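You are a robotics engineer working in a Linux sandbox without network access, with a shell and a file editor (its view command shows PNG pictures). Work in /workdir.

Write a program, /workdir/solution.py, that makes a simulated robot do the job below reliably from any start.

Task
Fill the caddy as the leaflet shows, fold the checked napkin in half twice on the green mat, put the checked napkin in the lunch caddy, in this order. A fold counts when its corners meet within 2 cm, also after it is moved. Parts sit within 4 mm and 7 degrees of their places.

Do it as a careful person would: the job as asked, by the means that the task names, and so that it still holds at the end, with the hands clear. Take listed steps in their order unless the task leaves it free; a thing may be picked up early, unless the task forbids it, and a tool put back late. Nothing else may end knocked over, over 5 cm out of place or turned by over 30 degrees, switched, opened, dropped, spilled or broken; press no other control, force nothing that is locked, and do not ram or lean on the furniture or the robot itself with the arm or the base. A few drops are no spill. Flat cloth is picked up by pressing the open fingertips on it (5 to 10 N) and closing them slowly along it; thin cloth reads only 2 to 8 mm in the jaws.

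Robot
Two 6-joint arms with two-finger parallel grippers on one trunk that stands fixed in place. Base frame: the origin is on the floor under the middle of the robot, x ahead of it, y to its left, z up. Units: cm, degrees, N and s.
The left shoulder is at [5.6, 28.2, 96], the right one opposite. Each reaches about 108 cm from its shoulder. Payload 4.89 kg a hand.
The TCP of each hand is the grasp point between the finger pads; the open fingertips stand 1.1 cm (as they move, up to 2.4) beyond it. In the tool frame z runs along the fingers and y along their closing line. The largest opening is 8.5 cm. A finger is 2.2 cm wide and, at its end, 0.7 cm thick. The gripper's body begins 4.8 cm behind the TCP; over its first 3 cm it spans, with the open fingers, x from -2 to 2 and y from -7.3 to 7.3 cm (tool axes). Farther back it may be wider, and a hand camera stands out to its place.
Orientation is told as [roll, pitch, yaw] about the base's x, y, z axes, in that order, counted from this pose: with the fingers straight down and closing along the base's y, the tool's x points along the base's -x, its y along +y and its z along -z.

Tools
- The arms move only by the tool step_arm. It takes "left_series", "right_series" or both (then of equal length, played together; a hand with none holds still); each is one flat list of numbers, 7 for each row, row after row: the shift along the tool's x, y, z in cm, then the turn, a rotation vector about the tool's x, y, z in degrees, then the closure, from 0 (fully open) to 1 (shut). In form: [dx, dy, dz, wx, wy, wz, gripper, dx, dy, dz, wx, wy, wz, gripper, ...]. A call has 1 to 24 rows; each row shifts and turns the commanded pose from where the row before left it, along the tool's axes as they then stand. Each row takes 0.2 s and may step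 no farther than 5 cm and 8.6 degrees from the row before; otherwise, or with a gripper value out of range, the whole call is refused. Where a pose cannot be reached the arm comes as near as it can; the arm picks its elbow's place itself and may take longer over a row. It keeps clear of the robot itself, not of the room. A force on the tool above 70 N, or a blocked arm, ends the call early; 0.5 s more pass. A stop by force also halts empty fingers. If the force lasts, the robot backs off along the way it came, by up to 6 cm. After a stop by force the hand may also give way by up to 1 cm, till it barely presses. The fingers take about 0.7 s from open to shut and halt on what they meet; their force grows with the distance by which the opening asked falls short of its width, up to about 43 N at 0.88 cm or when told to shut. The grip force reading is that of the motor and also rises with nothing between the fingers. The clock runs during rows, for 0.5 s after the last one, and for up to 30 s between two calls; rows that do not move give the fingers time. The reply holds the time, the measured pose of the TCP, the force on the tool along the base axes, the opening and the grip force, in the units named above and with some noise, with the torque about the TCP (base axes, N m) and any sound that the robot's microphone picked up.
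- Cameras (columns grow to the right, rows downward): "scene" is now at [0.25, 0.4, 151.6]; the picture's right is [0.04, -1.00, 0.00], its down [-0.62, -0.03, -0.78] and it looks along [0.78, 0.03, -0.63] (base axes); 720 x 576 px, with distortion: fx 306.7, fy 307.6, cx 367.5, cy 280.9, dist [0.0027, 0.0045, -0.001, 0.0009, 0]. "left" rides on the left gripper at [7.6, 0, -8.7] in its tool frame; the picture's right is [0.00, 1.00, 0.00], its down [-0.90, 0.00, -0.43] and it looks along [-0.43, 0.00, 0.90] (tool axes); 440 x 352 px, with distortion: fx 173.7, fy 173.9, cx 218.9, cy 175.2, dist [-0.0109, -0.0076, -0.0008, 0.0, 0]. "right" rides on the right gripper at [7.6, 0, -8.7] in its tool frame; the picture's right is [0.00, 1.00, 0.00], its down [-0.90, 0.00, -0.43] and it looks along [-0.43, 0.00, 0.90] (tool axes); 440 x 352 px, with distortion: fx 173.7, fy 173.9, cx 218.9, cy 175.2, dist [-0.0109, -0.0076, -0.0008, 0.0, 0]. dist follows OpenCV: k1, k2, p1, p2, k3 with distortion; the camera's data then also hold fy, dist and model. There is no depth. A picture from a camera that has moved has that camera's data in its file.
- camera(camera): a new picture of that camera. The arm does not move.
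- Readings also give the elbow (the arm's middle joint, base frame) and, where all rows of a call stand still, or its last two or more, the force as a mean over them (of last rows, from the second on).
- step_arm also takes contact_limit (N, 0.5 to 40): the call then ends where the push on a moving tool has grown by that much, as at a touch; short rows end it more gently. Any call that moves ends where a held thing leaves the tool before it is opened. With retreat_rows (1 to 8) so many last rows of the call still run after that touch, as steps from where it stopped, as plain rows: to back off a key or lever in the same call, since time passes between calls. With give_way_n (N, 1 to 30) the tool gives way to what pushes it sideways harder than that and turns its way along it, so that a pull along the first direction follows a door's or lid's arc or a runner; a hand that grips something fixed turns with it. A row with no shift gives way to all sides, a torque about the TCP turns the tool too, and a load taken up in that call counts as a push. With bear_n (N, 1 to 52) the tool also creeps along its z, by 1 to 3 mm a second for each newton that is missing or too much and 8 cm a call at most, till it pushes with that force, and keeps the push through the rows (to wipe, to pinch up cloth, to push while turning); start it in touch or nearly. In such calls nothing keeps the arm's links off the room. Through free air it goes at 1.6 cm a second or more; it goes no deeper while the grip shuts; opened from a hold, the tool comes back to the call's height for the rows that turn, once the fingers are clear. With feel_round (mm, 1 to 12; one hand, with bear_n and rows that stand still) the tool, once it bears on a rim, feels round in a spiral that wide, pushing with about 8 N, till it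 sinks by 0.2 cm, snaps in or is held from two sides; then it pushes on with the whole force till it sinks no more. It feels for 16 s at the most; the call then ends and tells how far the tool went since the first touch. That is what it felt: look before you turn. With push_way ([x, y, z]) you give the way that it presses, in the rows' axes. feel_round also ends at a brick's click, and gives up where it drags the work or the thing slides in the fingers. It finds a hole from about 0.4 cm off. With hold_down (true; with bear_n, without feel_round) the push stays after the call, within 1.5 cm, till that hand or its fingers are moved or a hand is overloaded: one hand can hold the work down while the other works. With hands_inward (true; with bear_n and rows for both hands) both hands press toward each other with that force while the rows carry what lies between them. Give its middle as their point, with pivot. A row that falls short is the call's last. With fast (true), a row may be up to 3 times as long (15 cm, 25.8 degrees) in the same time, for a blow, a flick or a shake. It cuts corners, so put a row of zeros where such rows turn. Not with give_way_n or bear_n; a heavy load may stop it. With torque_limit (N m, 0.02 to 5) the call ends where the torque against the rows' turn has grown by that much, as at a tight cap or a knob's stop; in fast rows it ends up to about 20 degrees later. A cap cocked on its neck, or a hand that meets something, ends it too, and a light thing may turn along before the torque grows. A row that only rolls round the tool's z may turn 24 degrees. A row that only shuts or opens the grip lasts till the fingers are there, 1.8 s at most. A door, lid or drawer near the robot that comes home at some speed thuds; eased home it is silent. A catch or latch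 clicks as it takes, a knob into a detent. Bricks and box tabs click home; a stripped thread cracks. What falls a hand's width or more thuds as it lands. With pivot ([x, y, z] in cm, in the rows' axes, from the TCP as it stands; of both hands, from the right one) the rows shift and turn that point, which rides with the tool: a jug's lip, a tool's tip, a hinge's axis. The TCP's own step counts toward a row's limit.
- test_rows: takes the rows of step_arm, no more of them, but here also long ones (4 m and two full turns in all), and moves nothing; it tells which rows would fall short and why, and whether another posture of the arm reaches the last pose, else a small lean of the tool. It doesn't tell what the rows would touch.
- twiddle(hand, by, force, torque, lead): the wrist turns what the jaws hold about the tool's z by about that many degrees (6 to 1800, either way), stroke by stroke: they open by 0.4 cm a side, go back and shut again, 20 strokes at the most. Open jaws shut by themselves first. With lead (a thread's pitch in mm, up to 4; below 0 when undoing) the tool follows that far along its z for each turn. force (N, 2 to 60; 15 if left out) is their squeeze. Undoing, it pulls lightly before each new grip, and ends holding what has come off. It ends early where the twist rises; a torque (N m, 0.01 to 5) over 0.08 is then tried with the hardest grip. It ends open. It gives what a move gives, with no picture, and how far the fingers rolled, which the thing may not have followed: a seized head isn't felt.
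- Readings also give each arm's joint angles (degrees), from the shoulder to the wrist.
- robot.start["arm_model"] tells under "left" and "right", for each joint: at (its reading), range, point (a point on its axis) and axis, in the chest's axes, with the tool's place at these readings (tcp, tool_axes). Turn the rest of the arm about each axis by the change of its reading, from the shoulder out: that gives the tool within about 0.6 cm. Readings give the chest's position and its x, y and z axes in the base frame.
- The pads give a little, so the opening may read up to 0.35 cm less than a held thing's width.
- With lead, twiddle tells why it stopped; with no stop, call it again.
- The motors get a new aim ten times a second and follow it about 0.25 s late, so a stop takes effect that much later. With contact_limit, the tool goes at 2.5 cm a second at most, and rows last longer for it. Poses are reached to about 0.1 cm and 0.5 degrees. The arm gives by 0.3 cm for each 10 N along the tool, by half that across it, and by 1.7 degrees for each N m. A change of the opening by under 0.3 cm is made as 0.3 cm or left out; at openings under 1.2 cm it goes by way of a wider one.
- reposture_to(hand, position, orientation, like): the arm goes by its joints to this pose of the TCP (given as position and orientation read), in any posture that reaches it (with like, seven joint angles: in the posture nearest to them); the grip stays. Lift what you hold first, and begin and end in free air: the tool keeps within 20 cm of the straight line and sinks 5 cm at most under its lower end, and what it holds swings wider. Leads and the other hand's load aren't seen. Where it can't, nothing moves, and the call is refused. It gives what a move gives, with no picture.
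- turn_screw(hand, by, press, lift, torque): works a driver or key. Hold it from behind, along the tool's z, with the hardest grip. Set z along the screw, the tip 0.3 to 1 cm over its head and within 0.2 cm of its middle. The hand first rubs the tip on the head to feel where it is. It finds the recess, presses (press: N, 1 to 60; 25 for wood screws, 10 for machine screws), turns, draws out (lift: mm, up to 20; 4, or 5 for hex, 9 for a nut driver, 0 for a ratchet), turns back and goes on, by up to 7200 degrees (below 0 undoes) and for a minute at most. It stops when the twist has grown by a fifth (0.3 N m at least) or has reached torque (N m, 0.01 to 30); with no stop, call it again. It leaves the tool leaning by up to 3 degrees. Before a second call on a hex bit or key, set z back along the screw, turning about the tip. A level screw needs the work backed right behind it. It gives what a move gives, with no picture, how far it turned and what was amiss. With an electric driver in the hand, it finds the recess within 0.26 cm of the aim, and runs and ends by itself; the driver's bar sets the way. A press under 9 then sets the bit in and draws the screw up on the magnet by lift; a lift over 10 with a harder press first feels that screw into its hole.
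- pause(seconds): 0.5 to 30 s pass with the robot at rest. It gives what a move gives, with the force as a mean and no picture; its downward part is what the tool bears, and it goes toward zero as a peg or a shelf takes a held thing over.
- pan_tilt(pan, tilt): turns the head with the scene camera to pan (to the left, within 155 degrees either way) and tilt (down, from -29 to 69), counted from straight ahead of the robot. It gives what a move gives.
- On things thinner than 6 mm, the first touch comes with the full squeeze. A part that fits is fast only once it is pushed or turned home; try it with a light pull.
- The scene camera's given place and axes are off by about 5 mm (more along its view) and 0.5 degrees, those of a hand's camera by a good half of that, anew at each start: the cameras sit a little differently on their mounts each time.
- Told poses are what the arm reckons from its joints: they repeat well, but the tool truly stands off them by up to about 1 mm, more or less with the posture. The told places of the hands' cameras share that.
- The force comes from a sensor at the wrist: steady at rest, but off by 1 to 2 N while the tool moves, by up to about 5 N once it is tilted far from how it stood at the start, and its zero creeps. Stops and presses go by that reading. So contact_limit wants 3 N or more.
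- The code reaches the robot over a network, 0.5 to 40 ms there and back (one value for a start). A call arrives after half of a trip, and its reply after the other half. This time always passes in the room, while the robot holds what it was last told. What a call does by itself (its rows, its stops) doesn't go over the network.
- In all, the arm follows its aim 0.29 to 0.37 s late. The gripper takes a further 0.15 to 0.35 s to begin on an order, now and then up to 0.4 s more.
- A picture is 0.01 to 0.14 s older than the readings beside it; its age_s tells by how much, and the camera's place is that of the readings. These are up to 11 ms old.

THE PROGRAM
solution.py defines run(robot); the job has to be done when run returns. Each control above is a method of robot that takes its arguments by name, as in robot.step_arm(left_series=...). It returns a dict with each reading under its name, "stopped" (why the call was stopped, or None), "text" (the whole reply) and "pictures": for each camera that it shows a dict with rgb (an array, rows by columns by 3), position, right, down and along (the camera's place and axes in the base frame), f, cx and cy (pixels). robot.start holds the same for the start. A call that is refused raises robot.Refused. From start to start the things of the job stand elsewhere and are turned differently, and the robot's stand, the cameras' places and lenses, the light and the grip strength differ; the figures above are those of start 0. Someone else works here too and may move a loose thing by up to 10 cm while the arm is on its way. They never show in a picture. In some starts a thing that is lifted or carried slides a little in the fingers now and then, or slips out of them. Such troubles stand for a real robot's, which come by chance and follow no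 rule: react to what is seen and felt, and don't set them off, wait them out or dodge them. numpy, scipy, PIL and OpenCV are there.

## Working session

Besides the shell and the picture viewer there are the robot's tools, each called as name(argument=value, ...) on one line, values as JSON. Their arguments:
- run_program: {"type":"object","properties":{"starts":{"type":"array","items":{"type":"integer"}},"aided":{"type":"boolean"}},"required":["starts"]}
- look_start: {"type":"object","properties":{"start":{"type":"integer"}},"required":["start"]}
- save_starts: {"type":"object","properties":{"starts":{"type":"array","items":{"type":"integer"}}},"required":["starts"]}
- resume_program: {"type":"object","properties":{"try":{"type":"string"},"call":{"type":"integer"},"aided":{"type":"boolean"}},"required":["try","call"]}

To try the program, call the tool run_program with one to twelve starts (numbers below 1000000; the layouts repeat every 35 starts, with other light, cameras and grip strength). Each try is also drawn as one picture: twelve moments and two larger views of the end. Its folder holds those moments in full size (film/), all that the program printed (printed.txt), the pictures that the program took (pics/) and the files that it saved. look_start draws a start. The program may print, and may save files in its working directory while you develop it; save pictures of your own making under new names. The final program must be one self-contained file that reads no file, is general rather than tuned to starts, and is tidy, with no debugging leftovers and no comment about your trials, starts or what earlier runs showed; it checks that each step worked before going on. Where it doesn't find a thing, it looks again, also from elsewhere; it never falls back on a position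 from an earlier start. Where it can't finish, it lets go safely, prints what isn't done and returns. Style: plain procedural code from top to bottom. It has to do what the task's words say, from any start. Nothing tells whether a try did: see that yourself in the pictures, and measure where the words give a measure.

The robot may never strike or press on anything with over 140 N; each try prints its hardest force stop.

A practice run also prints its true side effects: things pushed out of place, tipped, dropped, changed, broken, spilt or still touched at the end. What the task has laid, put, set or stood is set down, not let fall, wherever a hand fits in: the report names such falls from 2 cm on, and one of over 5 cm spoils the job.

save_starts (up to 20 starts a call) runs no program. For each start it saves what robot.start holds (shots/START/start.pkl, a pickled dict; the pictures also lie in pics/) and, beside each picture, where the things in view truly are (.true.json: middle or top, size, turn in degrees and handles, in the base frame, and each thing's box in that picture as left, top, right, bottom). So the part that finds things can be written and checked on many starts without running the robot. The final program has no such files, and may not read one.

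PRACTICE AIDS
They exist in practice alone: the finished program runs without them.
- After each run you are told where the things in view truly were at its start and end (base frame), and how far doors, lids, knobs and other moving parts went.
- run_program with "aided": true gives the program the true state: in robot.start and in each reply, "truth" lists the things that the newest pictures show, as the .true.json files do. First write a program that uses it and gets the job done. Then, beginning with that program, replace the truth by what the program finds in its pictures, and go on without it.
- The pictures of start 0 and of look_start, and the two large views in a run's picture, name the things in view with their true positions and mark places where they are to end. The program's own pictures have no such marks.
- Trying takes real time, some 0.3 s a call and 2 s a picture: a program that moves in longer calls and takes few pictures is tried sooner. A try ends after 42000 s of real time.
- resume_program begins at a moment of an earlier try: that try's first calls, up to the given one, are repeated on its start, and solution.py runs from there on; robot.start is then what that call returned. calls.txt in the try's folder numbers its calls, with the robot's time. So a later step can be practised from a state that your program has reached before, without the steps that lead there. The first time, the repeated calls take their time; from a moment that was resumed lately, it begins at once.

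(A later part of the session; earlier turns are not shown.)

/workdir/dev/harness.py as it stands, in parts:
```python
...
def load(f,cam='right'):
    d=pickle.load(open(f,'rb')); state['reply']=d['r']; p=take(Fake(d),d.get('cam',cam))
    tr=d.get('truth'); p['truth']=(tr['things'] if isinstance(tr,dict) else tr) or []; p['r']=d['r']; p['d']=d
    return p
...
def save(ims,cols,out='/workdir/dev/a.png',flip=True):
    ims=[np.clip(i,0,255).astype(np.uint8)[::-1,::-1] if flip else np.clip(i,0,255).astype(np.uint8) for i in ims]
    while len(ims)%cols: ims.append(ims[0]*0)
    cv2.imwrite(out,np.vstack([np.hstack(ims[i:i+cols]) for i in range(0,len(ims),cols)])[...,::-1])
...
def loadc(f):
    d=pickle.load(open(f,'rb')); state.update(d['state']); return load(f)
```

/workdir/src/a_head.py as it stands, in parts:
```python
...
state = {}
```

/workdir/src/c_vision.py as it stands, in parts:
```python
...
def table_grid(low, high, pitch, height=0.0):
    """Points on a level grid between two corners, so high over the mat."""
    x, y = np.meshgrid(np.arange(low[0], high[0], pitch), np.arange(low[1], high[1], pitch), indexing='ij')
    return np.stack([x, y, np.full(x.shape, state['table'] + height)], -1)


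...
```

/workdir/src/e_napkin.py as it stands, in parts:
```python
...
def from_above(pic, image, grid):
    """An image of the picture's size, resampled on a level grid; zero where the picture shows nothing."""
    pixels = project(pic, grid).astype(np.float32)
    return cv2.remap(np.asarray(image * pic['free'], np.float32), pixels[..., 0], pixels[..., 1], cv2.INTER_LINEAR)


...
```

```bash
cd /workdir; cat src/c_vision.py
```

```text
# ---------------------------------------------------------------- pictures

def eye_of(pic, mount=None):
    """The camera's true place and axes: the told ones, with the right camera's mount error taken out."""
    if mount is None:
        mount = state['mount'] if pic['name'] == 'right' else np.zeros(6)
    axes = np.array([pic['right'], pic['down'], pic['along']]).T
    return pic['position'] + axes @ mount[:3], axes @ turned(mount[3:], 1)


def project(pic, points, mount=None):
    """Pixels (column, row) of points; those behind the camera land outside the picture."""
    eye, axes = eye_of(pic, mount)
    seen = (np.asarray(points, float) - eye) @ axes
    x, y = np.moveaxis(np.clip(seen[..., :2] / np.maximum(seen[..., 2:], 1e-3), -1.8, 1.8), -1, 0)
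    k1, k2, p1, p2, k3 = pic['dist']
    r = np.minimum(x * x + y * y, 3.0)
    grow = 1 + k1 * r + k2 * r ** 2 + k3 * r ** 3
    return np.stack([pic['cx'] + pic['f'] * (x * grow + 2 * p1 * x * y + p2 * (r + 2 * x * x)),
                     pic['cy'] + pic['fy'] * (y * grow + p1 * (r + 2 * y * y) + 2 * p2 * x * y)], -1)


def pick(image, pixels):
    """The image's values at the nearest pixels, its border's for those outside."""
    return image[np.clip(np.rint(pixels[..., 1]), 0, image.shape[0] - 1).astype(int),
                 np.clip(np.rint(pixels[..., 0]), 0, image.shape[1] - 1).astype(int)]


def colour_shares(rgb):
    """For each colour, how surely each pixel has it; the mat's own colour sets the white balance."""
    rgb = cv2.GaussianBlur(rgb, (0, 0), 0.6)
    red, green, blue = np.moveaxis(rgb, -1, 0)
    greenish = (green > 1.03 * red) & (green > 1.1 * blue) & (green > 50)
    if greenish.mean() > 0.01:
        state['mat colour'] = np.median(rgb[greenish], axis=0)
    logs = np.log((rgb + 6) / (state['mat colour'] + 6))
    spread = np.array([0.08, 0.1, 0.3], np.float32)
    shade = np.stack([logs[..., 0] - logs[..., 1], logs[..., 2] - logs[..., 1], logs.mean(-1)], -1) / spread
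    misses = []
    for ends in COLOURS.values():
        first, second = np.array(ends, np.float32) / spread
        along = np.clip((shade - first) @ (second - first) / np.sum((second - first) ** 2), 0, 1)
        misses.append(np.linalg.norm(shade - first - along[..., None] * (second - first), axis=-1))
    weights = np.exp(-2.5 * (misses - np.min(misses, axis=0)))
    return dict(zip(COLOURS, weights / weights.sum(0)))


def take(robot, camera='right'):
    """A new picture, with its colours and a mask of the pixels that the hand leaves free."""
    pic = dict(robot.camera(camera=camera)['pictures'][camera], name=camera)
    pic['rgb'] = pic['rgb'].astype(np.float32)
    pic['colours'] = colour_shares(pic['rgb'])
    free = np.zeros(pic['rgb'].shape[:2], np.uint8)
    free[3:-3, 3:-3] = 1
    if camera != 'scene':
        position, axes = measured(camera)
        balls = hand_balls(reading(camera, 'grip_width'))[:-5]
        centres = position + balls[:, :3] @ axes.T
        depths = (centres - pic['position']) @ pic['along']
        for pixel, radius in zip(project(pic, centres), balls[:, 3] * pic['f'] / depths):
            cv2.circle(free, tuple(int(v) for v in pixel), int(1.25 * radius + (4 if radius > 13 else 1)), 0, -1)
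    pic['free'] = free
    return pic


def ring(foot, axis, height, radius, angles, toward=(1, 0.01, 0.01)):
    """Points round an axis; angles (radians) count from the side that faces the direction toward."""
    front = toward - axis * np.sum(toward * axis, axis=-1, keepdims=True)
    front = (front / np.linalg.norm(front, axis=-1, keepdims=True))[..., None, :]
    angles = np.asarray(angles, float)[:, None]
    side = np.cross(axis, front)
    return (foot + axis * height)[..., None, :] + radius * (np.cos(angles) * front + np.sin(angles) * side)


def free_of(pic, bodies):
    """The picture's mask of free pixels without those that these parts (kind, foot, axis) cover."""
    free = pic['free'].copy()
    for kind, foot, axis in bodies:
        part = PARTS[kind]
        ends = [ring(foot, axis, height, part['radius'] + 0.2, np.arange(12) * np.pi / 6)
                for height in (0, part['height'])]
        cv2.fillConvexPoly(free, cv2.convexHull(project(pic, np.concatenate(ends)).astype(np.int32)), 0)
    return free


def edge_strengths(pic, pixels, normals, reach):
    """How sharply the colour changes along each normal, in quarter pixels out to reach on both sides."""
    offsets = np.arange(-reach - 2, reach + 2.1, 0.25)
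    spots = (pixels[:, None] + normals[:, None] * offsets[:, None]).astype(np.float32)
    values = cv2.remap(pic['rgb'], spots[..., 0], spots[..., 1], cv2.INTER_CUBIC)
    return np.linalg.norm(gaussian_filter1d(values, 2.5, axis=1, order=1), axis=2)[:, 8:-8]


def edge_pixels(pic, free, shape, values):
    """Where a shape's edges should show: pixels, normals and whether each is in free view."""
    pixels, ahead = shape(values, pic)
    along = (ahead - pixels) / np.maximum(np.linalg.norm(ahead - pixels, axis=1, keepdims=True), 1e-9)
    return pixels, along[:, ::-1] * [1, -1], pick(free, pixels) > 0


def search_edges(views, shape, values, spans, count=13):
    """The values, within spans of the given ones, that lay a shape's edges best on those in the views."""
    trials = np.stack(np.meshgrid(*[np.linspace(-span, span, count) for span in spans]), -1).reshape(-1, len(spans))
    score = np.zeros(len(trials))
    for pic, free in views:
        pixels, normals, seen = edge_pixels(pic, free, shape, values)
        slopes = [((shape(values + nudge, pic)[0] - pixels) * normals).sum(1) / 0.01
                  for nudge in 0.01 * np.eye(len(values))]
        offsets = (trials @ slopes)[:, seen]
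        if seen.any():
            reach = int(min(np.abs(offsets).max(), 40)) + 1
            strength = edge_strengths(pic, pixels[seen], normals[seen], reach)
            strength = cv2.GaussianBlur(strength / (strength + 2.5), (13, 1), 2)
            columns = np.clip(np.rint(4 * (offsets + reach)), 0, 8 * reach).astype(int)
            score += strength[np.arange(seen.sum()), columns].sum(1)
    return values + trials[score.argmax()]


def fit_edges(views, shape, values, spreads, reaches=(2.5, 1.5, 1.5)):
    """Fit a shape's values to the edges in views (picture, mask); also gives the share of its edges found."""
    start = values = np.array(values, float)
    for reach in reaches:
        targets, expected = [], 0
        for pic, free in views:
            pixels, normals, seen = edge_pixels(pic, free, shape, values)
            strength = edge_strengths(pic, pixels, normals, reach)
            best = np.clip(strength.argmax(1), 1, strength.shape[1] - 2)
            before, peak, after = (strength[np.arange(len(best)), best + k] for k in (-1, 0, 1))
            fine = np.clip(0.5 * (before - after) / np.minimum(before - 2 * peak + after, -1e-6), -1, 1)
            found = seen & (peak >= before) & (peak >= after) & (peak > 1.0)
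            targets.append((pic, pixels + normals * ((best + fine) / 4 - reach)[:, None], normals, found))
            expected += seen.sum()

        def misses(trial):
            return np.concatenate([((shape(trial, pic)[0] - spots) * normals).sum(1)[found]
                                   for pic, spots, normals, found in targets] + [0.3 * (trial - start) / spreads])

        fit = least_squares(misses, values, loss='cauchy', f_scale=0.4, max_nfev=12)
        values = fit.x
    return values, np.sum(np.abs(fit.fun[:-len(values)]) < 0.7) / max(expected, 20)


def table_grid(low, high, pitch, height=0.0):
    """Points on a level grid between two corners, so high over the mat."""
    x, y = np.meshgrid(np.arange(low[0], high[0], pitch), np.arange(low[1], high[1], pitch), indexing='ij')
    return np.stack([x, y, np.full(x.shape, state['table'] + height)], -1)


# ---------------------------------------------------------------- the caddy

def on_caddy(points, pose=None):
    """Base frame places of points given in the caddy's frame; a pose is x, y, turn and the mat's height."""
    x, y, turn, table = (*state['caddy'], state['table']) if pose is None else pose
    return np.asarray(points, float) @ turned(UP, turn).T + [x, y, table]


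def caddy_edges():
    """Points on the caddy's top edges, and points a little farther along those edges."""
    length, width = CADDY_HALF
    lines = [((length, -width, BLOCK_TOP), (length, width, BLOCK_TOP)),
             ((BLOCK_FRONT, -width + 1, BLOCK_TOP), (BLOCK_FRONT, width - 1, BLOCK_TOP))]
    lines += [((BLOCK_FRONT, y, BLOCK_TOP), (length, y, BLOCK_TOP)) for y in (-width, width)]
    both = []
    for ahead in (0, 0.003):
        shares = np.linspace(0.05, 0.95, 16)[:, None] + ahead
        points = [np.add(first, shares * np.subtract(second, first)) for first, second in lines]
        points += [ring(np.array([x, y, 0]), UP, BLOCK_TOP, radius, np.arange(28) * np.pi / 14 + ahead)
                   for x, y, radius in HOLES.values()]
        both.append(np.concatenate(points))
    return np.array(both)


CADDY_EDGES = caddy_edges()


def caddy_shape(values, pic):
    return project(pic, on_caddy(CADDY_EDGES, (*values, state['table'])))


def spot_caddy(pic):
    """A rough pose of the caddy: a wooden rectangle of its size with the mat all round it."""
    grid = table_grid((45, -65), (125, 65), 0.5, BLOCK_TOP)
    pixels = project(pic, grid)
    colours = {name: pick(share * pic['free'], pixels) for name, share in pic['colours'].items()}
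    wooden = colours['wood'] + colours['orange'] + 0.5 * (colours['grey'] + colours['yellow']) - colours['mat']
    offsets = np.stack(np.meshgrid(*[np.arange(-25, 25.1, 0.5)] * 2, indexing='ij'), -1)
    best = (0.0, None)
    for turn in range(-30, 31, 3):
        beyond = (np.abs(offsets @ turned(UP, turn)[:2, :2]) - CADDY_HALF).max(-1)
        inside, outside = (beyond < 0) & (beyond > -4), (beyond > 0) & (beyond < 4)
        score = cv2.filter2D(wooden.astype(np.float32), -1, inside / inside.sum() - outside / outside.sum(),
                             borderType=cv2.BORDER_CONSTANT)
        if score.max() > best[0]:
            best = (score.max(), np.array([*grid.reshape(-1, 3)[score.argmax(), :2], turn]))
    log('spot_caddy', best)  #DBG
    return best[1] if best[0] > 0.7 else None


def calibrate(pics):
    """From several views of the caddy, learn the right camera's mount error and the mat's height."""
    def shape(values, pic):
        return project(pic, on_caddy(CADDY_EDGES, values[:4]), values[4:])

    start = [*state['caddy'], state['table'], *state['mount']]
    values, share = fit_edges([(pic, pic['free']) for pic in pics], shape, start,
                              [2, 2, 5, 2, 0.3, 0.3, 0.3, 0.4, 0.4, 0.4], reaches=(6, 4, 3, 2, 1.5, 1.5))
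    log('calibrate', values, share)  #DBG
    if share > 0.6:
        state.update(caddy=values[:3], table=values[3], mount=values[4:])
    return share > 0.6


def track_caddy(pic, bodies, spans=(0.6, 0.6, 1.5)):
    """Bring the caddy's pose up to date from one picture; False if it isn't near where it was."""
    views = [(pic, free_of(pic, bodies))]
    start = search_edges(views, caddy_shape, state['caddy'], spans)
    values, share = fit_edges(views, caddy_shape, start, [0.3, 0.3, 0.5])
    log('track', values, share)  #DBG
    if share > 0.5:
        state['caddy'] = values
    return share > 0.5


# ---------------------------------------------------------------- the parts

def part_edges(pic, kind, foot, axis, sunk=0.0):
    """Pixels on the edges that a part, sunk so deep in a hole, shows, and pixels a little farther along them."""
    part, toward = PARTS[kind], eye_of(pic)[0] - foot
    front = unit(toward - axis * (toward @ axis))
    flank = np.arccos(min(part['radius'] / (toward @ front), 0.9))
    spots = [(height, radius, side * angle, 0, 0.01) for height, radius, first, last in part['rings']
             for angle in np.radians(np.linspace(first, last, 6)) for side in (-1, 1)]
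    spots += [(height, radius, side * flank, 0.01, 0) for low, high, radius in part['sides']
              for height in np.arange(low, high, 0.5) for side in (-1, 1)]
    height, radius, angle, rise, turn = np.array([spot for spot in spots if spot[0] >= sunk]).T[..., None]
    height, angle = np.array([height, height + rise]), np.array([angle, angle + turn])
    return project(pic, foot + height * axis + radius * (np.cos(angle) * front + np.sin(angle) * np.cross(axis, front)))


def colour_score(views, kind, feet, axis):
    """How well the colours in the views agree with a part of this kind at each of the feet, up to 1."""
    part = PARTS[kind]
    total, weight = 0.0, 0.0
    for pic, free in views:
        toward = eye_of(pic)[0] - feet
        slant = np.linalg.norm(np.cross(toward, axis), axis=-1) - part['radius']
        trust = np.clip(2.5 * slant / np.linalg.norm(toward, axis=-1), 0, 1) * 20 / np.linalg.norm(toward, axis=-1)
        height, radius, body = part['patches'][1]
        probes = [(*patch, (-0.7, 0, 0.7), 1 / 12) for patch in part['patches']]
        probes += [(height, radius + 0.7, body, (-1.6, 1.6), -0.2), (-0.9, radius, body, (-0.4, 0.4), -0.1)]
        for height, radius, colour, angles, worth in probes:
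            pixels = project(pic, ring(feet, axis, height, radius, angles, toward))
            seen = pick(free, pixels) * trust[..., None]
            total = total + worth * (seen * pick(pic['colours'][colour], pixels)).sum(-1)
            weight = weight + max(worth, 0) * seen.sum(-1)
    return total / np.maximum(weight, 0.4)


def fit_standing(views, kind, foot, span=0.8, sunk=0.0):
    """Refine where an upright part stands; also gives the share of its edges found."""
    def shape(values, pic):
        return part_edges(pic, kind, np.array([*values, foot[2]]), UP, sunk)

    values, share = fit_edges(views, shape, search_edges(views, shape, foot[:2], (span, span)), [1, 1])
    return np.array([*values, foot[2]]), share


def fit_held(pic, kind, foot, axis, margin):
    """The foot and axis of a held part; it has slid or swung between the pads if that fits better by margin."""
    position, axes = measured('right')

    def pose(values):
        swing = turned(axes[:, 1], values[1])
        return position + swing @ (foot + values[0] * axis - position), swing @ axis

    def shape(values, pic):
        return part_edges(pic, kind, *pose(values))

    views = [(pic, pic['free'])]
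    unmoved = fit_edges(views, shape, [0, 0], [0.01, 0.1])[1]
    fits = [fit_edges(views, shape, start, [0.3, 3])
            for start in ([0, 0], search_edges(views, shape, np.zeros(2), (1.5, 15), 31))]
    values, share = max(fits, key=lambda fit: fit[1])
    log('held', kind, unmoved, values, share)  #DBG
    return pose(values) if share > max(unmoved + margin, 0.4) else (foot, axis)


def resting_height(points):
    """How high over the mat a thing at these places rests: on the mat, in the tray or on the block."""
    local = (points - on_caddy([0, 0, 0])) @ turned(UP, state['caddy'][2])
    within = (np.abs(local[..., :2]) < CADDY_HALF).all(-1)
    return within * np.where(local[..., 0] > BLOCK_FRONT, BLOCK_TOP, FLOOR)


def views_of(pics, foot, bodies):
    """The pictures with masks of what neither the hand nor these other parts hide of a part at foot."""
    return [(pic, free_of(pic, [body for body in bodies if 1.0 < np.linalg.norm(body[1][:2] - foot[:2]) and
                                np.linalg.norm(body[1] - pic['position']) < np.linalg.norm(foot - pic['position'])]))
            for pic in pics]


def find_parts(pics, wanted, known):
    """Upright parts (kind, foot, axis) of the wanted kinds that the pictures show, other than the known ones."""
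    grid = table_grid(state['caddy'][:2] - [28, 42], state['caddy'][:2] + [28, 48], 0.5)
    grid[..., 2] += resting_height(grid)
    views = [(pic, pic['free']) for pic in pics]
    candidates = []
    for kind in set(wanted):
        score = colour_score(views, kind, grid, UP)
        for _, foot, _ in known:
            score[np.linalg.norm(grid[..., :2] - foot[:2], axis=-1) < 3] = 0
        for _ in range(wanted.count(kind) + 3):
            rough = grid.reshape(-1, 3)[score.argmax()]
            if score.max() > 0.35:
                foot, share = fit_standing(views, kind, rough)
                candidates.append((share * colour_score(views, kind, foot, UP), kind, foot))
            score[np.linalg.norm(grid - rough, axis=-1) < 2.5] = 0
    found = []
    for worth, kind, foot in sorted(candidates, key=lambda candidate: -candidate[0]):
        crowded = any(np.linalg.norm(foot[:2] - other[:2]) < PARTS[kind]['radius'] + PARTS[name]['radius'] - 0.6
                      for name, other, _ in found + known)
        taken = worth > 0.27 and not crowded and [name for name, _, _ in found].count(kind) < wanted.count(kind)  #DBG
        if taken or worth > 0.15: log('  cand', kind, foot, worth, 'TAKEN' if taken else '')  #DBG
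        if worth > 0.27 and not crowded and [name for name, _, _ in found].count(kind) < wanted.count(kind):
            found.append((kind, foot, UP))
    return found
```

```bash
cd /workdir; cat src/d_fill.py; cat dev/nlog.py dev/t11.py dev/harness.py dev/summ.py; ls runs
```

```text
# ---------------------------------------------------------------- filling the caddy

def seat_of(hole, level):
    return on_caddy([*HOLES[hole][:2], level])


def depth_of(level):
    """How deep a part whose foot stands so high is sunk in the block, or in the cup under it."""
    return BLOCK_TOP - FLOOR if level == FLOOR else 0.9


def seated_bodies():
    return [(kind, seat_of(hole, level), UP) for kind, hole, level in LEAFLET[:state['seated']]]


def posts_of(bodies):
    """Upright cylinders (x, y, radius, top) that stand for the caddy and these parts."""
    length, width = CADDY_HALF - 0.4
    wall = [(x, y, RIM) for x in np.arange(-length, BLOCK_FRONT, 1) for y in (-width, width)]
    wall += [(-length, y, RIM) for y in np.arange(-width, width, 1)]
    block = [(x, y, BLOCK_TOP) for x in np.linspace(BLOCK_FRONT + 2, length - 1.6, 4) for y in np.linspace(-9.3, 9.3, 7)]
    posts = [(x, y, 0.5, top) for x, y, top in on_caddy(wall)] + [(x, y, 2.0, top) for x, y, top in on_caddy(block)]
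    for kind, foot, axis in bodies:
        part = PARTS[kind]
        posts.append((*foot[:2], part['radius'], foot[2] + part['height']))
    return np.array(posts)


def look_from(robot, place, tilt, heading):
    """A picture from the right hand at a place in the caddy's frame."""
    travel(robot, 'right', on_caddy(place), hand_axes(tilt, heading + state['caddy'][2]), WIDE)
    return take(robot)


def find_caddy(robot):
    """Look over the table, from one place after another, till the caddy is found."""
    for y in (-13, -35, 10, 30):
        travel(robot, 'right', [74, y, state['table'] + 30], hand_axes(5))
        pic = take(robot)
        rough = spot_caddy(pic)
        if rough is not None:
            state['caddy'] = rough
            if track_caddy(pic, seated_bodies(), (1.5, 1.5, 3)):
                return True
    return False


def learn_camera(robot):
    """Calibrate the right camera on the caddy's holes; gives the pictures taken, or None."""
    views = [((-6, 0, 28), 5, 0), ((6, 0, 20), 18, 0), ((9, -7, 17), 25, -55), ((10, 0, 15), 38, 5), ((8, 6, 17), 25, 70)]
    for _ in range(3):
        if find_caddy(robot):
            pics = [look_from(robot, *view) for view in views]
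            if calibrate(pics) and all(track_caddy(pic, []) for pic in pics[:2]):
                return pics[:1]
    return None


def survey(robot, pics=()):
    """Find the parts that are still to be seated, from more and more places; gives the kinds that are missing."""
    wanted = [kind for kind, _, _ in LEAFLET[state['seated']:]]
    pics = list(pics) or [look_from(robot, (-6, 0, 28), 5, 0)]
    if not track_caddy(pics[0], seated_bodies()):
        if not find_caddy(robot):
            return []
        pics = [look_from(robot, (-6, 0, 28), 5, 0)]
    rounds = [[((-8, -20, 22), 18, 10), ((-8, 18, 22), 22, 25)],
              [((-16, 24, 20), 15, -10), ((-16, 0, 20), 15, 0), ((-16, -26, 20), 15, 10)],
              [((4, -24, 20), 25, 10), ((4, 22, 20), 35, 20)]]
    for views in rounds:
        pics += [look_from(robot, *view) for view in views]
        state['loose'] = find_parts(pics, wanted, seated_bodies())
        if len(state['loose']) == len(wanted):
            break
    report_loose()  #DBG
    return [kind for kind in wanted if wanted.count(kind) > [name for name, _, _ in state['loose']].count(kind)]


def plan_grasp(kind, seat):
    """The loose part of this kind, and the tilt and headings to pick and to seat it, that leave the most room."""
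    part, best = PARTS[kind], (0.1, None)
    around_seat = posts_of([body for body in seated_bodies() if np.linalg.norm(body[1][:2] - seat[:2]) > 1])

    def options(foot, tilt, slack, posts):
        grasp = foot + UP * part['hold']
        top = np.array([*grasp[:2], state['table'] + part['hold'] + 11.5])
        return [(clearance(grasp, axes, 2 * part['radius'] + slack, posts), heading)
                for heading in range(-80, 111, 5) for axes in [hand_axes(tilt, heading)]
                if min(spare_reach('right', grasp, axes), spare_reach('right', top, axes)) > 0.8]

    for tilt in (20, 26, 32, 38):
        seatings = [option for option in options(seat, tilt, 0.9, around_seat) if -50 <= option[1] <= 65]
        if not seatings:
            continue
        seat_room, seat_heading = max(seatings, key=lambda option: min(option[0], 1.2) - 0.002 * abs(option[1] - 10))
        for index, (name, foot, _) in enumerate(state['loose']):
            if name == kind:
                others = posts_of(seated_bodies() + state['loose'][:index] + state['loose'][index + 1:])
                for room, heading in options(foot, tilt, 1.8, others):
                    worth = min(seat_room, room, 1.2) + 0.2 * min(room, 2) - 0.002 * abs(heading - seat_heading) - 0.008 * (tilt - 20)
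                    if worth > best[0]:
                        best = (worth, (index, tilt, heading, seat_heading))
    return best[1]


def still_there(pic, index, span):
    """Where a loose part stands by this picture, or None if it isn't at its place any more."""
    kind, foot, axis = state['loose'][index]
    views = views_of([pic], foot, state['loose'] + seated_bodies())
    foot, share = fit_standing(views, kind, foot, span)
    colour = colour_score(views, kind, foot, axis)
    log('there', kind, foot - state['loose'][index][1], share, colour)  #DBG
    return foot if share > 0.35 and colour > 0.12 and share + colour > 0.7 else None


def others_moved(pic, index):
    """Whether a part near the one to be picked has left the place where the picture should show it."""
    for kind, foot, axis in state['loose']:
        if 1 < np.linalg.norm(foot - state['loose'][index][1]) < 18:
            views = views_of([pic], foot, state['loose'] + seated_bodies())
            pixels = part_edges(pic, kind, foot, axis)[0]
            oblique = np.linalg.norm(foot[:2] - pic['position'][:2]) > 9
            if oblique and pick(views[0][1], pixels).mean() > 0.9 and colour_score(views, kind, foot, axis) < 0.15:
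                log('OTHER MOVED', kind, foot)  #DBG
                return True
    return False


def holding(kind):
    return reading('right', 'grip_width') > 2 * PARTS[kind]['radius'] - 0.55 and reading('right', 'gripper_force') > 5


def pick_up(robot, index, axes):
    """Grasp a loose part; gives its foot and axis in the tool's frame, or None if it wasn't there to grasp."""
    kind, foot, _ = state['loose'][index]
    part = PARTS[kind]
    travel(robot, 'right', [*foot[:2], state['table'] + part['hold'] + 10.5], axes, 2 * part['radius'] + 1.8)
    pic = take(robot)
    foot = still_there(pic, index, 0.8)
    if foot is None or others_moved(pic, index):
        return None
    for _ in range(2):
        state['loose'][index] = (kind, foot, UP)
        if move(robot, {'right': [(foot + UP * part['hold'], axes)]}, step=1.0, contact_limit=10):
            return None
        foot = still_there(take(robot), index, 0.5)
        if foot is None:
            return None
        if np.linalg.norm(foot + UP * part['hold'] - measured('right')[0]) < 0.35:
            break
    set_jaws(robot, ['right'], [2 * part['radius'] - 0.7])
    log('grip', reading('right', 'grip_width'), reading('right', 'gripper_force'))  #DBG
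    if not holding(kind):
        set_jaws(robot, ['right'], [2 * part['radius'] + 1.8])
        return None
    del state['loose'][index]
    position, axes = measured('right')
    return (axes.T @ (foot - position)) * [1, 0, 1], axes.T @ UP


def carrying_pose(grasp, foot, heading):
    """The hand's pose that holds a part, with this foot and axis in the tool's frame, upright at foot."""
    axes = hand_axes(np.degrees(np.arctan2(-grasp[1][0], -grasp[1][2])), heading)
    return foot - axes @ grasp[0], axes


def held_pose(grasp):
    position, axes = measured('right')
    return position + axes @ grasp[0], axes @ grasp[1]


def carry(robot, kind, grasp, goal, heading):
    """Lift the held part over what stands in its way and bring it over goal; False if it was lost."""
    foot = held_pose(grasp)[0]
    heading_now = bearing(np.cross(measured('right')[1][:, 1], UP))
    posts = posts_of(seated_bodies() + state['loose'])
    way = np.linspace([*foot[:2], heading_now], [*goal[:2], heading], 16)
    gaps = np.linalg.norm(way[:, None, :2] - posts[:, :2], axis=2).min(0) - posts[:, 2] - PARTS[kind]['radius']
    height = max(posts[gaps < 1.5, 3].max(initial=0) + 1.5, goal[2] + 1.5, foot[2])
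    while min(clearance(*carrying_pose(grasp, np.array([x, y, height]), turn), state['width']['right'] + 0.7, posts)
              for x, y, turn in way) < 1.0:
        height += 0.5
    route = [carrying_pose(grasp, np.array([*spot[:2], height]), turn) for spot, turn in ((foot, heading_now), (goal, heading))]
    log('carry', kind, 'height', height - state['table'])  #DBG
    return not (move(robot, {'right': route[:1]}, step=1.5, rest=0) or move(robot, {'right': route[1:]}, step=3.0, rest=2)) and holding(kind)


def lower(robot, grasp, goal, heading, depth):
    """Lower the held part toward goal, the last depth by touch; gives how far short of goal it stopped."""
    over = carrying_pose(grasp, goal + UP * (depth + 0.6), heading)
    move(robot, {'right': [over]}, step=1.5, contact_limit=6)
    if np.linalg.norm(measured('right')[0] - over[0]) < 0.5:
        if np.linalg.norm((measured('right')[0] - over[0])[:2]) > 0.06:
            move(robot, {'right': [over]}, rest=0)
        move(robot, {'right': [carrying_pose(grasp, goal - UP * 0.5, heading)]}, step=0.25, rest=0, contact_limit=5)
    return held_pose(grasp)[0][2] - goal[2]


def release(robot, kind):
    set_jaws(robot, ['right'], [2 * PARTS[kind]['radius'] + 0.9])
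    position, axes = measured('right')
    move(robot, {'right': [within_reach('right', [*position[:2], state['table'] + 17], axes)]}, step=2.5, rest=2)


def free_spot(kind, grasp, heading):
    """The place on the mat beside the caddy that has the most room for a held part and the hand."""
    posts = posts_of(seated_bodies() + state['loose'])
    spots = on_caddy([(x, y, 0) for x in range(-14, 1, 2) for y in (-22, -20, -18, -16, *range(16, 31, 2))])

    def room(spot):
        pose = carrying_pose(grasp, spot, heading)
        beside = (np.linalg.norm(posts[:, :2] - spot[:2], axis=1) - posts[:, 2]).min() - PARTS[kind]['radius']
        return min(beside, clearance(*pose, 2 * PARTS[kind]['radius'] + 1.8, posts), spare_reach('right', pose[0] + UP * 11, pose[1]))

    return max(spots, key=room)


def set_aside(robot, kind, grasp, heading):
    """Stand the held part on a free place of the mat."""
    spot = free_spot(kind, grasp, heading)
    log('SET ASIDE', kind, spot)  #DBG
    if carry(robot, kind, grasp, spot, heading):
        lower(robot, grasp, spot, heading, 2.0)
    release(robot, kind)


def insert(robot, grasp, heading, kind, hole, level):
    """Put the held part in its place; True once it has gone all the way down and has been let go."""
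    depth = depth_of(level)
    ahead = turned(UP, heading)[:, 0]
    if not carry(robot, kind, grasp, seat_of(hole, level) + UP * (depth + 1.0), heading):
        return False
    for nudge, margin in ((0, 0.2), (0, 0.05), (0.2, 1), (-0.2, 1), (0.4, 1), (-0.4, 1)):
        pic = take(robot)
        pose = fit_held(pic, kind, *held_pose(grasp), margin)
        if not track_caddy(pic, seated_bodies() + [(kind, *pose)]):
            break
        position, axes = measured('right')
        grasp = (axes.T @ (pose[0] - position), axes.T @ pose[1])
        seat = seat_of(hole, level) + nudge * ahead
        if spare_reach('right', *carrying_pose(grasp, seat + UP * (depth + 1.5), heading)) < 0.3:
            break
        short = lower(robot, grasp, seat, heading, depth)
        log('lowered', kind, 'short', short, reading('right', 'force'), reading('right', 'grip_width'))  #DBG
        if short < 0.4 * depth + 0.1 or not holding(kind):
            release(robot, kind)
            return True
        shift(robot, ['right'], UP * 1.5, step=1.0, rest=2)
    if holding(kind):
        set_aside(robot, kind, grasp, heading)
    return False


def sits_right(pic, kind, hole, level):
    """Whether the picture shows a part at its place in the caddy."""
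    seat = seat_of(hole, level)
    foot, share = fit_standing(views_of([pic], seat, seated_bodies()), kind, seat, 0.2, depth_of(level))
    height, radius, colour = PARTS[kind]['patches'][-1]
    top = ring(seat, UP, height, radius, np.linspace(-0.7, 0.7, 7), pic['position'] - seat)
    coloured = pick(pic['colours'][colour], project(pic, top)).mean()
    log('sits', kind, foot - seat, share, coloured)  #DBG
    return share > 0.38 and coloured > 0.2 and np.linalg.norm(foot - seat) < 0.45


def seat_part(robot, kind, hole, level):
    """Pick a part of this kind and put it in its place; True once it is seen to sit there."""
    for _ in range(7):
        plan = plan_grasp(kind, seat_of(hole, level))
        log('PLAN', kind, plan and (state['loose'][plan[0]][1], plan[1:]))  #DBG
        if plan is not None:
            index, tilt, heading, seat_heading = plan
            grasp = pick_up(robot, index, hand_axes(tilt, heading))
            if grasp is not None and insert(robot, grasp, seat_heading, kind, hole, level):
                if sits_right(take(robot), kind, hole, level):
                    return True
        robot.pause(seconds=2)
        log('RETRY', kind)  #DBG
        if kind in survey(robot) and sits_right(look_from(robot, (*HOLES[hole][:2], 18), 25, 10), kind, hole, level):
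            return True
    return False


def fill_caddy(robot):
    """Seat the parts in the leaflet's order; True if all of them sit."""
    pics = learn_camera(robot)
    if pics is None:
        return False
    survey(robot, pics)
    while state['seated'] < len(LEAFLET) and seat_part(robot, *LEAFLET[state['seated']]):
        state['seated'] += 1
    return state['seated'] == len(LEAFLET)
import sys,re,numpy as np
np.set_printoptions(precision=1,suppress=True,linewidth=200)
for d in sys.argv[1:]:
    print('==',d); on=False; last=None
    for l in open(d+'/log.txt'):
        if 'mat edge' in l: on=True
        if not on: continue
        if 'true napkin' in l:
            n=[float(x) for x in re.findall(r'-?\d+\.\d+',l.split('true napkin')[1])]
            c=np.array(n[:12]).reshape(4,3)
            if last is not None and np.abs(c-last).max()<0.11: continue
            last=c
            print(l[:4],'  T',' '.join(f'({a:.1f} {b:.1f} {z-74:.1f})' for a,b,z in c),'top',round(n[12]-74,1),'all',n[-1])
        else: print(l.rstrip()[:200])
exec(open('/workdir/dev/harness.py').read())
ims=[]
for n in sys.argv[3:]:
    d=pickle.load(open(f'{sys.argv[1]}/c{int(n):03d}.pkl','rb')); im=d['pic']['rgb']
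    if d['cam']=='scene': im=im[::-1,::-1][112:464,140:580]
    ims.append(im)
save(ims,int(sys.argv[2]))
"""Load the sources with a fake robot that replays saved pictures."""
import pickle,glob,numpy as np,sys,time,cv2
np.set_printoptions(precision=2,suppress=True,linewidth=170)
VERB=[False]
def log(*a):
    if VERB[0]: print(*a)
for f in sorted(glob.glob('/workdir/src/[a-z]_*.py')): exec(compile(open(f).read(),f,'exec'))
class Fake:
    def __init__(s,d): s.d=d
    def camera(s,camera): return {'pictures':{camera:s.d['pic']}}
def load(f,cam='right'):
    d=pickle.load(open(f,'rb')); state['reply']=d['r']; p=take(Fake(d),d.get('cam',cam))
    tr=d.get('truth'); p['truth']=(tr['things'] if isinstance(tr,dict) else tr) or []; p['r']=d['r']; p['d']=d
    return p
def reset(): state.update(mount=np.zeros(6),table=74.0,caddy=None); state['mat colour']=np.array([120,140,100.],np.float32)
KIND={'enamel cup':'cup','oil bottle':'oil','salt shaker':'salt','pepper shaker':'pepper','dill shaker':'dill','match safe':'matches'}
PAL={'mat':(60,140,60),'blue':(0,0,255),'black':(0,0,0),'green':(0,255,0),'grey':(200,200,200),'yellow':(255,255,0),'orange':(255,128,0),'red':(255,0,0),'wood':(160,120,70)}
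def labels(p): return sum(p['colours'][k][...,None]*np.array(PAL[k]) for k in PAL)
def save(ims,cols,out='/workdir/dev/a.png',flip=True):
    ims=[np.clip(i,0,255).astype(np.uint8)[::-1,::-1] if flip else np.clip(i,0,255).astype(np.uint8) for i in ims]
    while len(ims)%cols: ims.append(ims[0]*0)
    cv2.imwrite(out,np.vstack([np.hstack(ims[i:i+cols]) for i in range(0,len(ims),cols)])[...,::-1])
def report_loose(): log('LOOSE',[(k,f[:2].round(2)) for k,f,a in state['loose']])
def truth_parts(p): return [(KIND[t['name']],np.array(t['centre'])-UP*PARTS[KIND[t['name']]]['height']/2) for t in p['truth'] if t['name'] in KIND and 'centre' in t]
def loadc(f):
    d=pickle.load(open(f,'rb')); state.update(d['state']); return load(f)
import json,pickle,glob,sys
for s in range(35):
    try: t=json.load(open(f'shots/{s}/pics/000_scene.true.json'))
    except Exception: continue
    st=pickle.load(open(f'shots/{s}/start.pkl','rb'))
    print('==',s, 'L',st['left_position'],'R',st['right_position'],st['head pan, tilt'],st['chest position'])
    o=[]
    for th in t['things']:
        p=th.get('centre') or th.get('top')
        o.append(f"{th['name']}{p}{th.get('size','') if th['name'] in('green mat','lunch caddy') else ''}{th.get('yaw','') if th['name'] in('green mat','lunch caddy') else ''}"+(str(th['corners']) if 'corners' in th else ''))
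    print('  ','; '.join(o))
002_start1
004_start0
005_start0
006_start0
007_start0
008_start0
009_start0
010_start0
011_start0
012_start0
013_start1
013_start11
013_start18
013_start4
014_start4
015_start100
015_start101
015_start102
015_start103
015_start104
015_start105
015_start11
015_start18
016_start102
017_start105
018_start102
019_start102
020_start102
021_start0
022_start102
023_start102
```

```bash
cd /workdir; python dev/nlog.py runs/023_start102; ls runs/023_start102 | head -80; python - <<'E'
import json
t=json.load(open('shots/4/pics/000_scene.true.json'))
for th in t['things']: print({k:v for k,v in th.items() if k!='box'})
E
```

```text
== runs/023_start102
  5  262.4 mat edge 64.99 table edge 63.46 63.09
  7    T (82.0 38.8 0.2) (82.0 9.0 0.0) (112.0 8.9 0.0) (112.0 39.0 0.0) top 0.4 all 42.43
 18    T (61.5 28.1 0.1) (61.6 -1.8 -0.3) (91.5 -1.7 0.0) (91.5 28.3 0.0) top 0.4 all 42.43
 18  288.6 napkin ([27.45 30.31 27.45 30.1 ] 828.61 1.00 0.30) ((64.10 -1.90) (91.50 -1.90) (91.50 28.40) (64.10 28.20))
 23  301.2 taken w (0.21 0.21) ([63.3 26.7 74.4] [63.2 -0.4 74.4])
 24    T (61.5 27.9 1.5) (61.5 -1.6 1.5) (91.1 -1.8 0.0) (91.0 28.2 0.0) top 1.5 all 41.96
 26  301.2 bite 1.95
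 27  304.9 lifted w (0.15 0.15) ([61.6 26.7 86.8] [61.6 -0.4 86.8])
 28    T (60.7 27.9 14.7) (60.7 -1.6 14.7) (82.2 -1.9 0.0) (82.2 28.1 0.0) top 14.7 all 39.58
 29  304.9 bottom at 18.74
 30  309.0 over w (0.15 0.15) ([75.3 26.7 79.6] [75.2 -0.5 79.5])
 31    T (75.3 27.9 7.7) (75.2 -1.7 7.6) (82.2 -1.9 0.0) (82.2 28.1 0.0) top 7.7 all 31.54
 32  309.0 reach (10.99 2.22)
 33  311.4 down w (0.15 0.15) ([79.7 26.6 75. ] [79.8 -0.4 75. ])
 34    T (80.2 27.8 3.1) (80.2 -1.6 3.1) (82.8 -1.9 0.0) (82.6 28.1 0.0) top 3.1 all 30.0
 36  313.0 open w (1.23 1.23) ([79.7 26.6 75. ] [79.8 -0.4 75. ])
 37    T (80.2 27.1 3.7) (80.4 -1.0 3.5) (82.8 -1.9 0.0) (82.6 28.1 0.0) top 3.7 all 30.0
 38  315.8 FOLDED w (1.23 1.23) ([83.8 26.7 81. ] [83.7 -0.4 81. ])
 39    T (82.3 28.1 0.1) (82.5 -1.7 0.4) (82.8 -1.9 0.0) (82.6 28.1 0.0) top 0.8 all 30.0
 44  322.7 napkin ([15.13 30.14 15.15 30.16] 456.12 1.00 0.31) ((67.70 -2.10) (82.80 -2.10) (82.50 28.10) (67.30 28.10))
 56    T (91.5 1.2 0.1) (61.7 1.0 0.2) (61.6 0.6 -0.3) (91.6 0.9 0.0) top 0.8 all 30.0
 56  348.1 napkin ([27.4  15.49 27.66 15.27] 422.73 1.00 0.40) ((64.10 0.50) (91.50 0.70) (91.70 16.20) (64.10 15.70))
 61  361.0 taken w (0.21 0.21) ([63.1 14.2 74.4] [63.1  2.  74.3])
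 62    T (91.1 1.2 0.1) (61.6 1.1 1.3) (61.6 0.7 1.3) (91.1 0.9 0.0) top 1.5 all 29.53
 64  361.0 bite 1.72
 65  364.8 lifted w (0.15 0.15) ([61.5 14.2 87. ] [61.5  1.9 87. ])
 66    T (81.8 0.6 0.0) (60.8 1.0 14.7) (60.8 0.6 14.7) (81.8 0.3 0.0) top 14.8 all 25.64
 67  364.8 bottom at 18.34
 68  368.8 over w (0.15 0.15) ([75.  14.3 79.5] [75.1  2.  79.6])
 69    T (81.9 0.7 0.0) (75.1 1.1 7.3) (75.1 0.7 7.5) (81.8 0.3 0.0) top 7.5 all 10.12
 70  368.8 reach (9.13 3.12)
 71  371.2 down w (0.15 0.15) ([79.6 14.2 74.9] [79.6  2.  75. ])
 72    T (82.8 0.3 0.0) (80.0 1.1 2.7) (80.0 0.7 2.8) (82.6 0.0 0.0) top 2.9 all 3.98
 74  372.8 open w (1.27 1.27) ([79.6 14.2 74.9] [79.6  2.  75. ])
 75    T (82.8 0.3 0.0) (80.4 1.3 2.9) (80.3 0.9 3.1) (82.6 0.0 0.0) top 3.3 all 4.03
 76  375.5 FOLDED w (1.27 1.27) ([83.7 14.2 81.1] [83.6  2.  81. ])
 77    T (82.5 0.1 0.0) (81.9 1.0 0.2) (81.7 0.5 0.4) (82.3 -0.2 0.0) top 2.9 all 1.28
 82  383.3 napkin ([15.35 16.05 15.35 15.78] 242.46 1.00 0.59) ((67.50 3.20) (82.40 -0.40) (86.40 15.10) (71.40 18.50))
 95    T (61.5 15.7 -0.3) (62.2 14.9 0.4) (62.4 15.6 0.5) (61.6 16.0 -0.3) top 3.0 all 1.44
 95  413.4 napkin ([12.58 15.62 12.77 15.39] 195.03 1.00 0.31) ((64.10 0.50) (76.60 0.50) (76.80 16.10) (64.10 15.90))
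 99    T (61.5 15.7 -0.4) (62.9 14.8 2.3) (63.2 15.3 2.8) (61.6 16.0 -0.4) top 3.0 all 3.65
100  426.1 taken w (0.25 0.21) ([63.2 14.4 74.5] [63.   2.  74.4])
101    T (61.5 15.5 1.6) (62.1 14.9 1.2) (62.2 15.5 1.1) (61.6 15.9 1.5) top 3.1 all 1.16
104  430.9 STRAYED left [ 0.29 -0.1  -0.57] ()
104  430.9 lifted w (0.21 0.15) ([65.7 14.3 92.9] [65.7  1.9 93.1])
105    T (65.1 15.4 20.8) (65.4 14.7 20.0) (65.4 15.4 19.9) (65.1 15.7 20.6) top 21.0 all 1.2
106  435.7 over w (0.21 0.15) ([ 88.4 -12.   93.4] [ 88.4 -24.3  93.4])
107    T (87.7 -10.9 21.3) (88.0 -11.5 20.5) (88.1 -10.9 20.4) (87.8 -10.6 21.1) top 21.4 all 1.1
108  438.4 touching w (0.21 0.15) ([ 83.2 -11.9  86.1] [ 83.3 -24.3  86.1])
109    T (82.5 -10.8 13.9) (82.8 -11.5 13.1) (82.9 -10.8 13.0) (82.5 -10.5 13.7) top 14.1 all 1.2
110  441.7 down w (0.21 0.15) ([ 73.9 -12.   75.8] [ 73.9 -24.3  75.9])
111    T (72.9 -10.8 3.5) (73.4 -11.5 2.8) (73.4 -10.9 2.7) (73.0 -10.5 3.4) top 4.2 all 1.23
114  445.9 STOWED w (1.48 1.48) ([ 71.3 -12.   82.8] [ 71.3 -24.4  82.8])
115    T (71.0 -10.9 1.5) (72.0 -11.5 1.8) (72.0 -10.9 1.7) (71.1 -10.6 1.4) top 4.3 all 1.33
120  455.1 napkin ([15.74 19.3  14.26 13.42] 238.36 1.00 1.19) ((71.10 -24.40) (86.20 -28.80) (85.50 -9.50) (71.30 -11.00))
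120  455.1 END real 720.91
c002.pkl
c007.pkl
c018.pkl
c022.pkl
c024.pkl
c025.pkl
c026.pkl
c028.pkl
c029.pkl
c031.pkl
c032.pkl
c034.pkl
c035.pkl
c037.pkl
c039.pkl
c044.pkl
c056.pkl
c060.pkl
c062.pkl
c063.pkl
c064.pkl
c066.pkl
c067.pkl
c069.pkl
c070.pkl
c072.pkl
c073.pkl
c075.pkl
c077.pkl
c082.pkl
c095.pkl
c099.pkl
c101.pkl
c102.pkl
c103.pkl
c105.pkl
c107.pkl
c109.pkl
c111.pkl
c112.pkl
c115.pkl
c120.pkl
calls.txt
film
film.png
log.txt
pics
printed.txt
solution.py
{'name': 'salt shaker', 'centre': [71.6, 4.7, 77.3], 'size': [3.2, 3.2, 6.7], 'yaw': -63.0, 'tilt': 0, 'foot_top_z': [74.0, 80.7]}
{'name': 'pepper shaker', 'centre': [94.0, 5.6, 77.3], 'size': [3.2, 3.2, 6.7], 'yaw': -121.0, 'tilt': 0, 'foot_top_z': [74.0, 80.7]}
{'name': 'dill shaker', 'centre': [83.7, 11.2, 77.3], 'size': [3.2, 3.2, 6.7], 'yaw': -90.0, 'tilt': 0, 'foot_top_z': [74.0, 80.7]}
{'name': 'match safe', 'centre': [79.6, -38.7, 77.8], 'size': [3.3, 3.3, 7.6], 'yaw': -93.0, 'tilt': 0, 'foot_top_z': [74.0, 81.6]}
{'name': 'oil bottle', 'centre': [87.8, -32.4, 78.8], 'size': [4.0, 4.0, 9.7], 'yaw': -62.0, 'tilt': 0, 'foot_top_z': [74.0, 83.7]}
{'name': 'enamel cup', 'centre': [74.0, 15.4, 76.5], 'size': [5.4, 5.4, 5.0], 'yaw': -94.0, 'tilt': 0, 'foot_top_z': [74.0, 79.0]}
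{'name': 'enamel cup', 'centre': [81.5, 4.0, 76.5], 'size': [5.4, 5.4, 5.0], 'yaw': -78.0, 'tilt': 0, 'foot_top_z': [74.0, 79.0]}
{'name': 'enamel cup', 'centre': [72.0, -32.6, 76.5], 'size': [5.4, 5.4, 5.0], 'yaw': -108.0, 'tilt': 0, 'foot_top_z': [74.0, 79.0]}
{'name': 'enamel cup', 'centre': [86.0, -39.5, 76.5], 'size': [5.4, 5.4, 5.0], 'yaw': -90.0, 'tilt': 0, 'foot_top_z': [74.0, 79.0]}
{'name': 'checked napkin', 'centre': [97.0, 28.9, 74.0], 'corners': [[82.0, 14.0, 74.0], [112.0, 13.9, 74.0], [112.0, 44.0, 74.0], [82.0, 43.8, 74.2]], 'top_z': 74.4, 'own_corners': [[82.0, 43.8, 74.2], [82.0, 14.0, 74.0], [112.0, 13.9, 74.0], [112.0, 44.0, 74.0]], 'lies_open': 1.0}
{'name': 'green mat', 'top': [107.5, -1.5, 74.0], 'size': [88.0, 85.6], 'yaw': -90.0}
{'name': 'lunch caddy', 'top': [79.2, -13.0, 74.6], 'size': [20.6, 20.4], 'yaw': -90.0}
{'name': 'lunch caddy', 'centre': [85.5, -13.0, 76.0], 'size': [22.6, 35.0, 4.0], 'yaw': -90.0, 'tilt': 0, 'foot_top_z': [74.0, 78.0]}
```

View /workdir/start0/pics/000_scene.png

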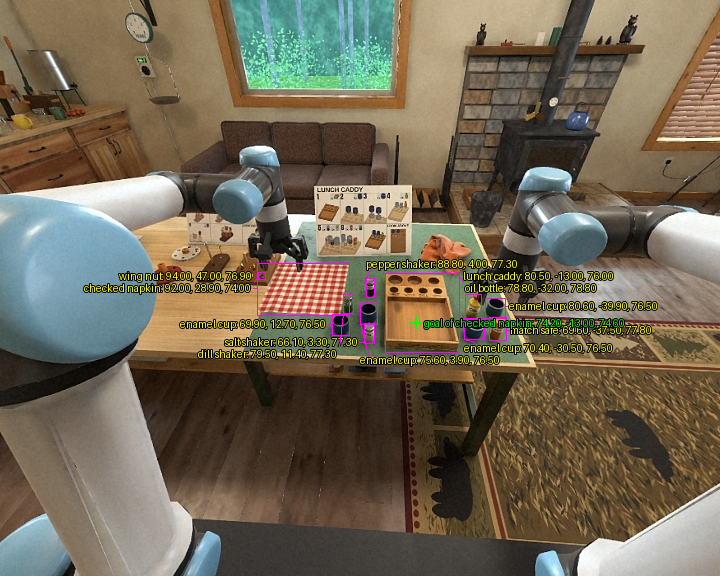

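```bash
cd /workdir; cat > dev/t14.py <<'E'
exec(open('/workdir/dev/harness.py').read())
ims=[];ims2=[]
for n in sys.argv[2:]:
    p=loadc(f'{sys.argv[1]}/c{int(n):03d}.pkl')
    y0=state['caddy'][1]+16.3
    grid=table_grid((state['edge']-2,y0-10),(state['edge']+33.2,y0+34),0.1,0.15)
    im=np.stack([from_above(p,p['rgb'][...,k],grid) for k in range(3)],-1)
    for t in p['truth']:
        if t['name']=='checked napkin':
            for c in t['own_corners']:
                if c[2]<74.6: cv2.circle(im,(int((c[1]-grid[0,0,1])*10),int((c[0]-grid[0,0,0])*10)),3,(0,255,255),1)
    ims.append(p['rgb']); ims2.append(im[:352,:440])
save(ims+ims2,len(ims))
E
python dev/t14.py runs/023_start102 29 32 67 70
```

```text
(no output)
```

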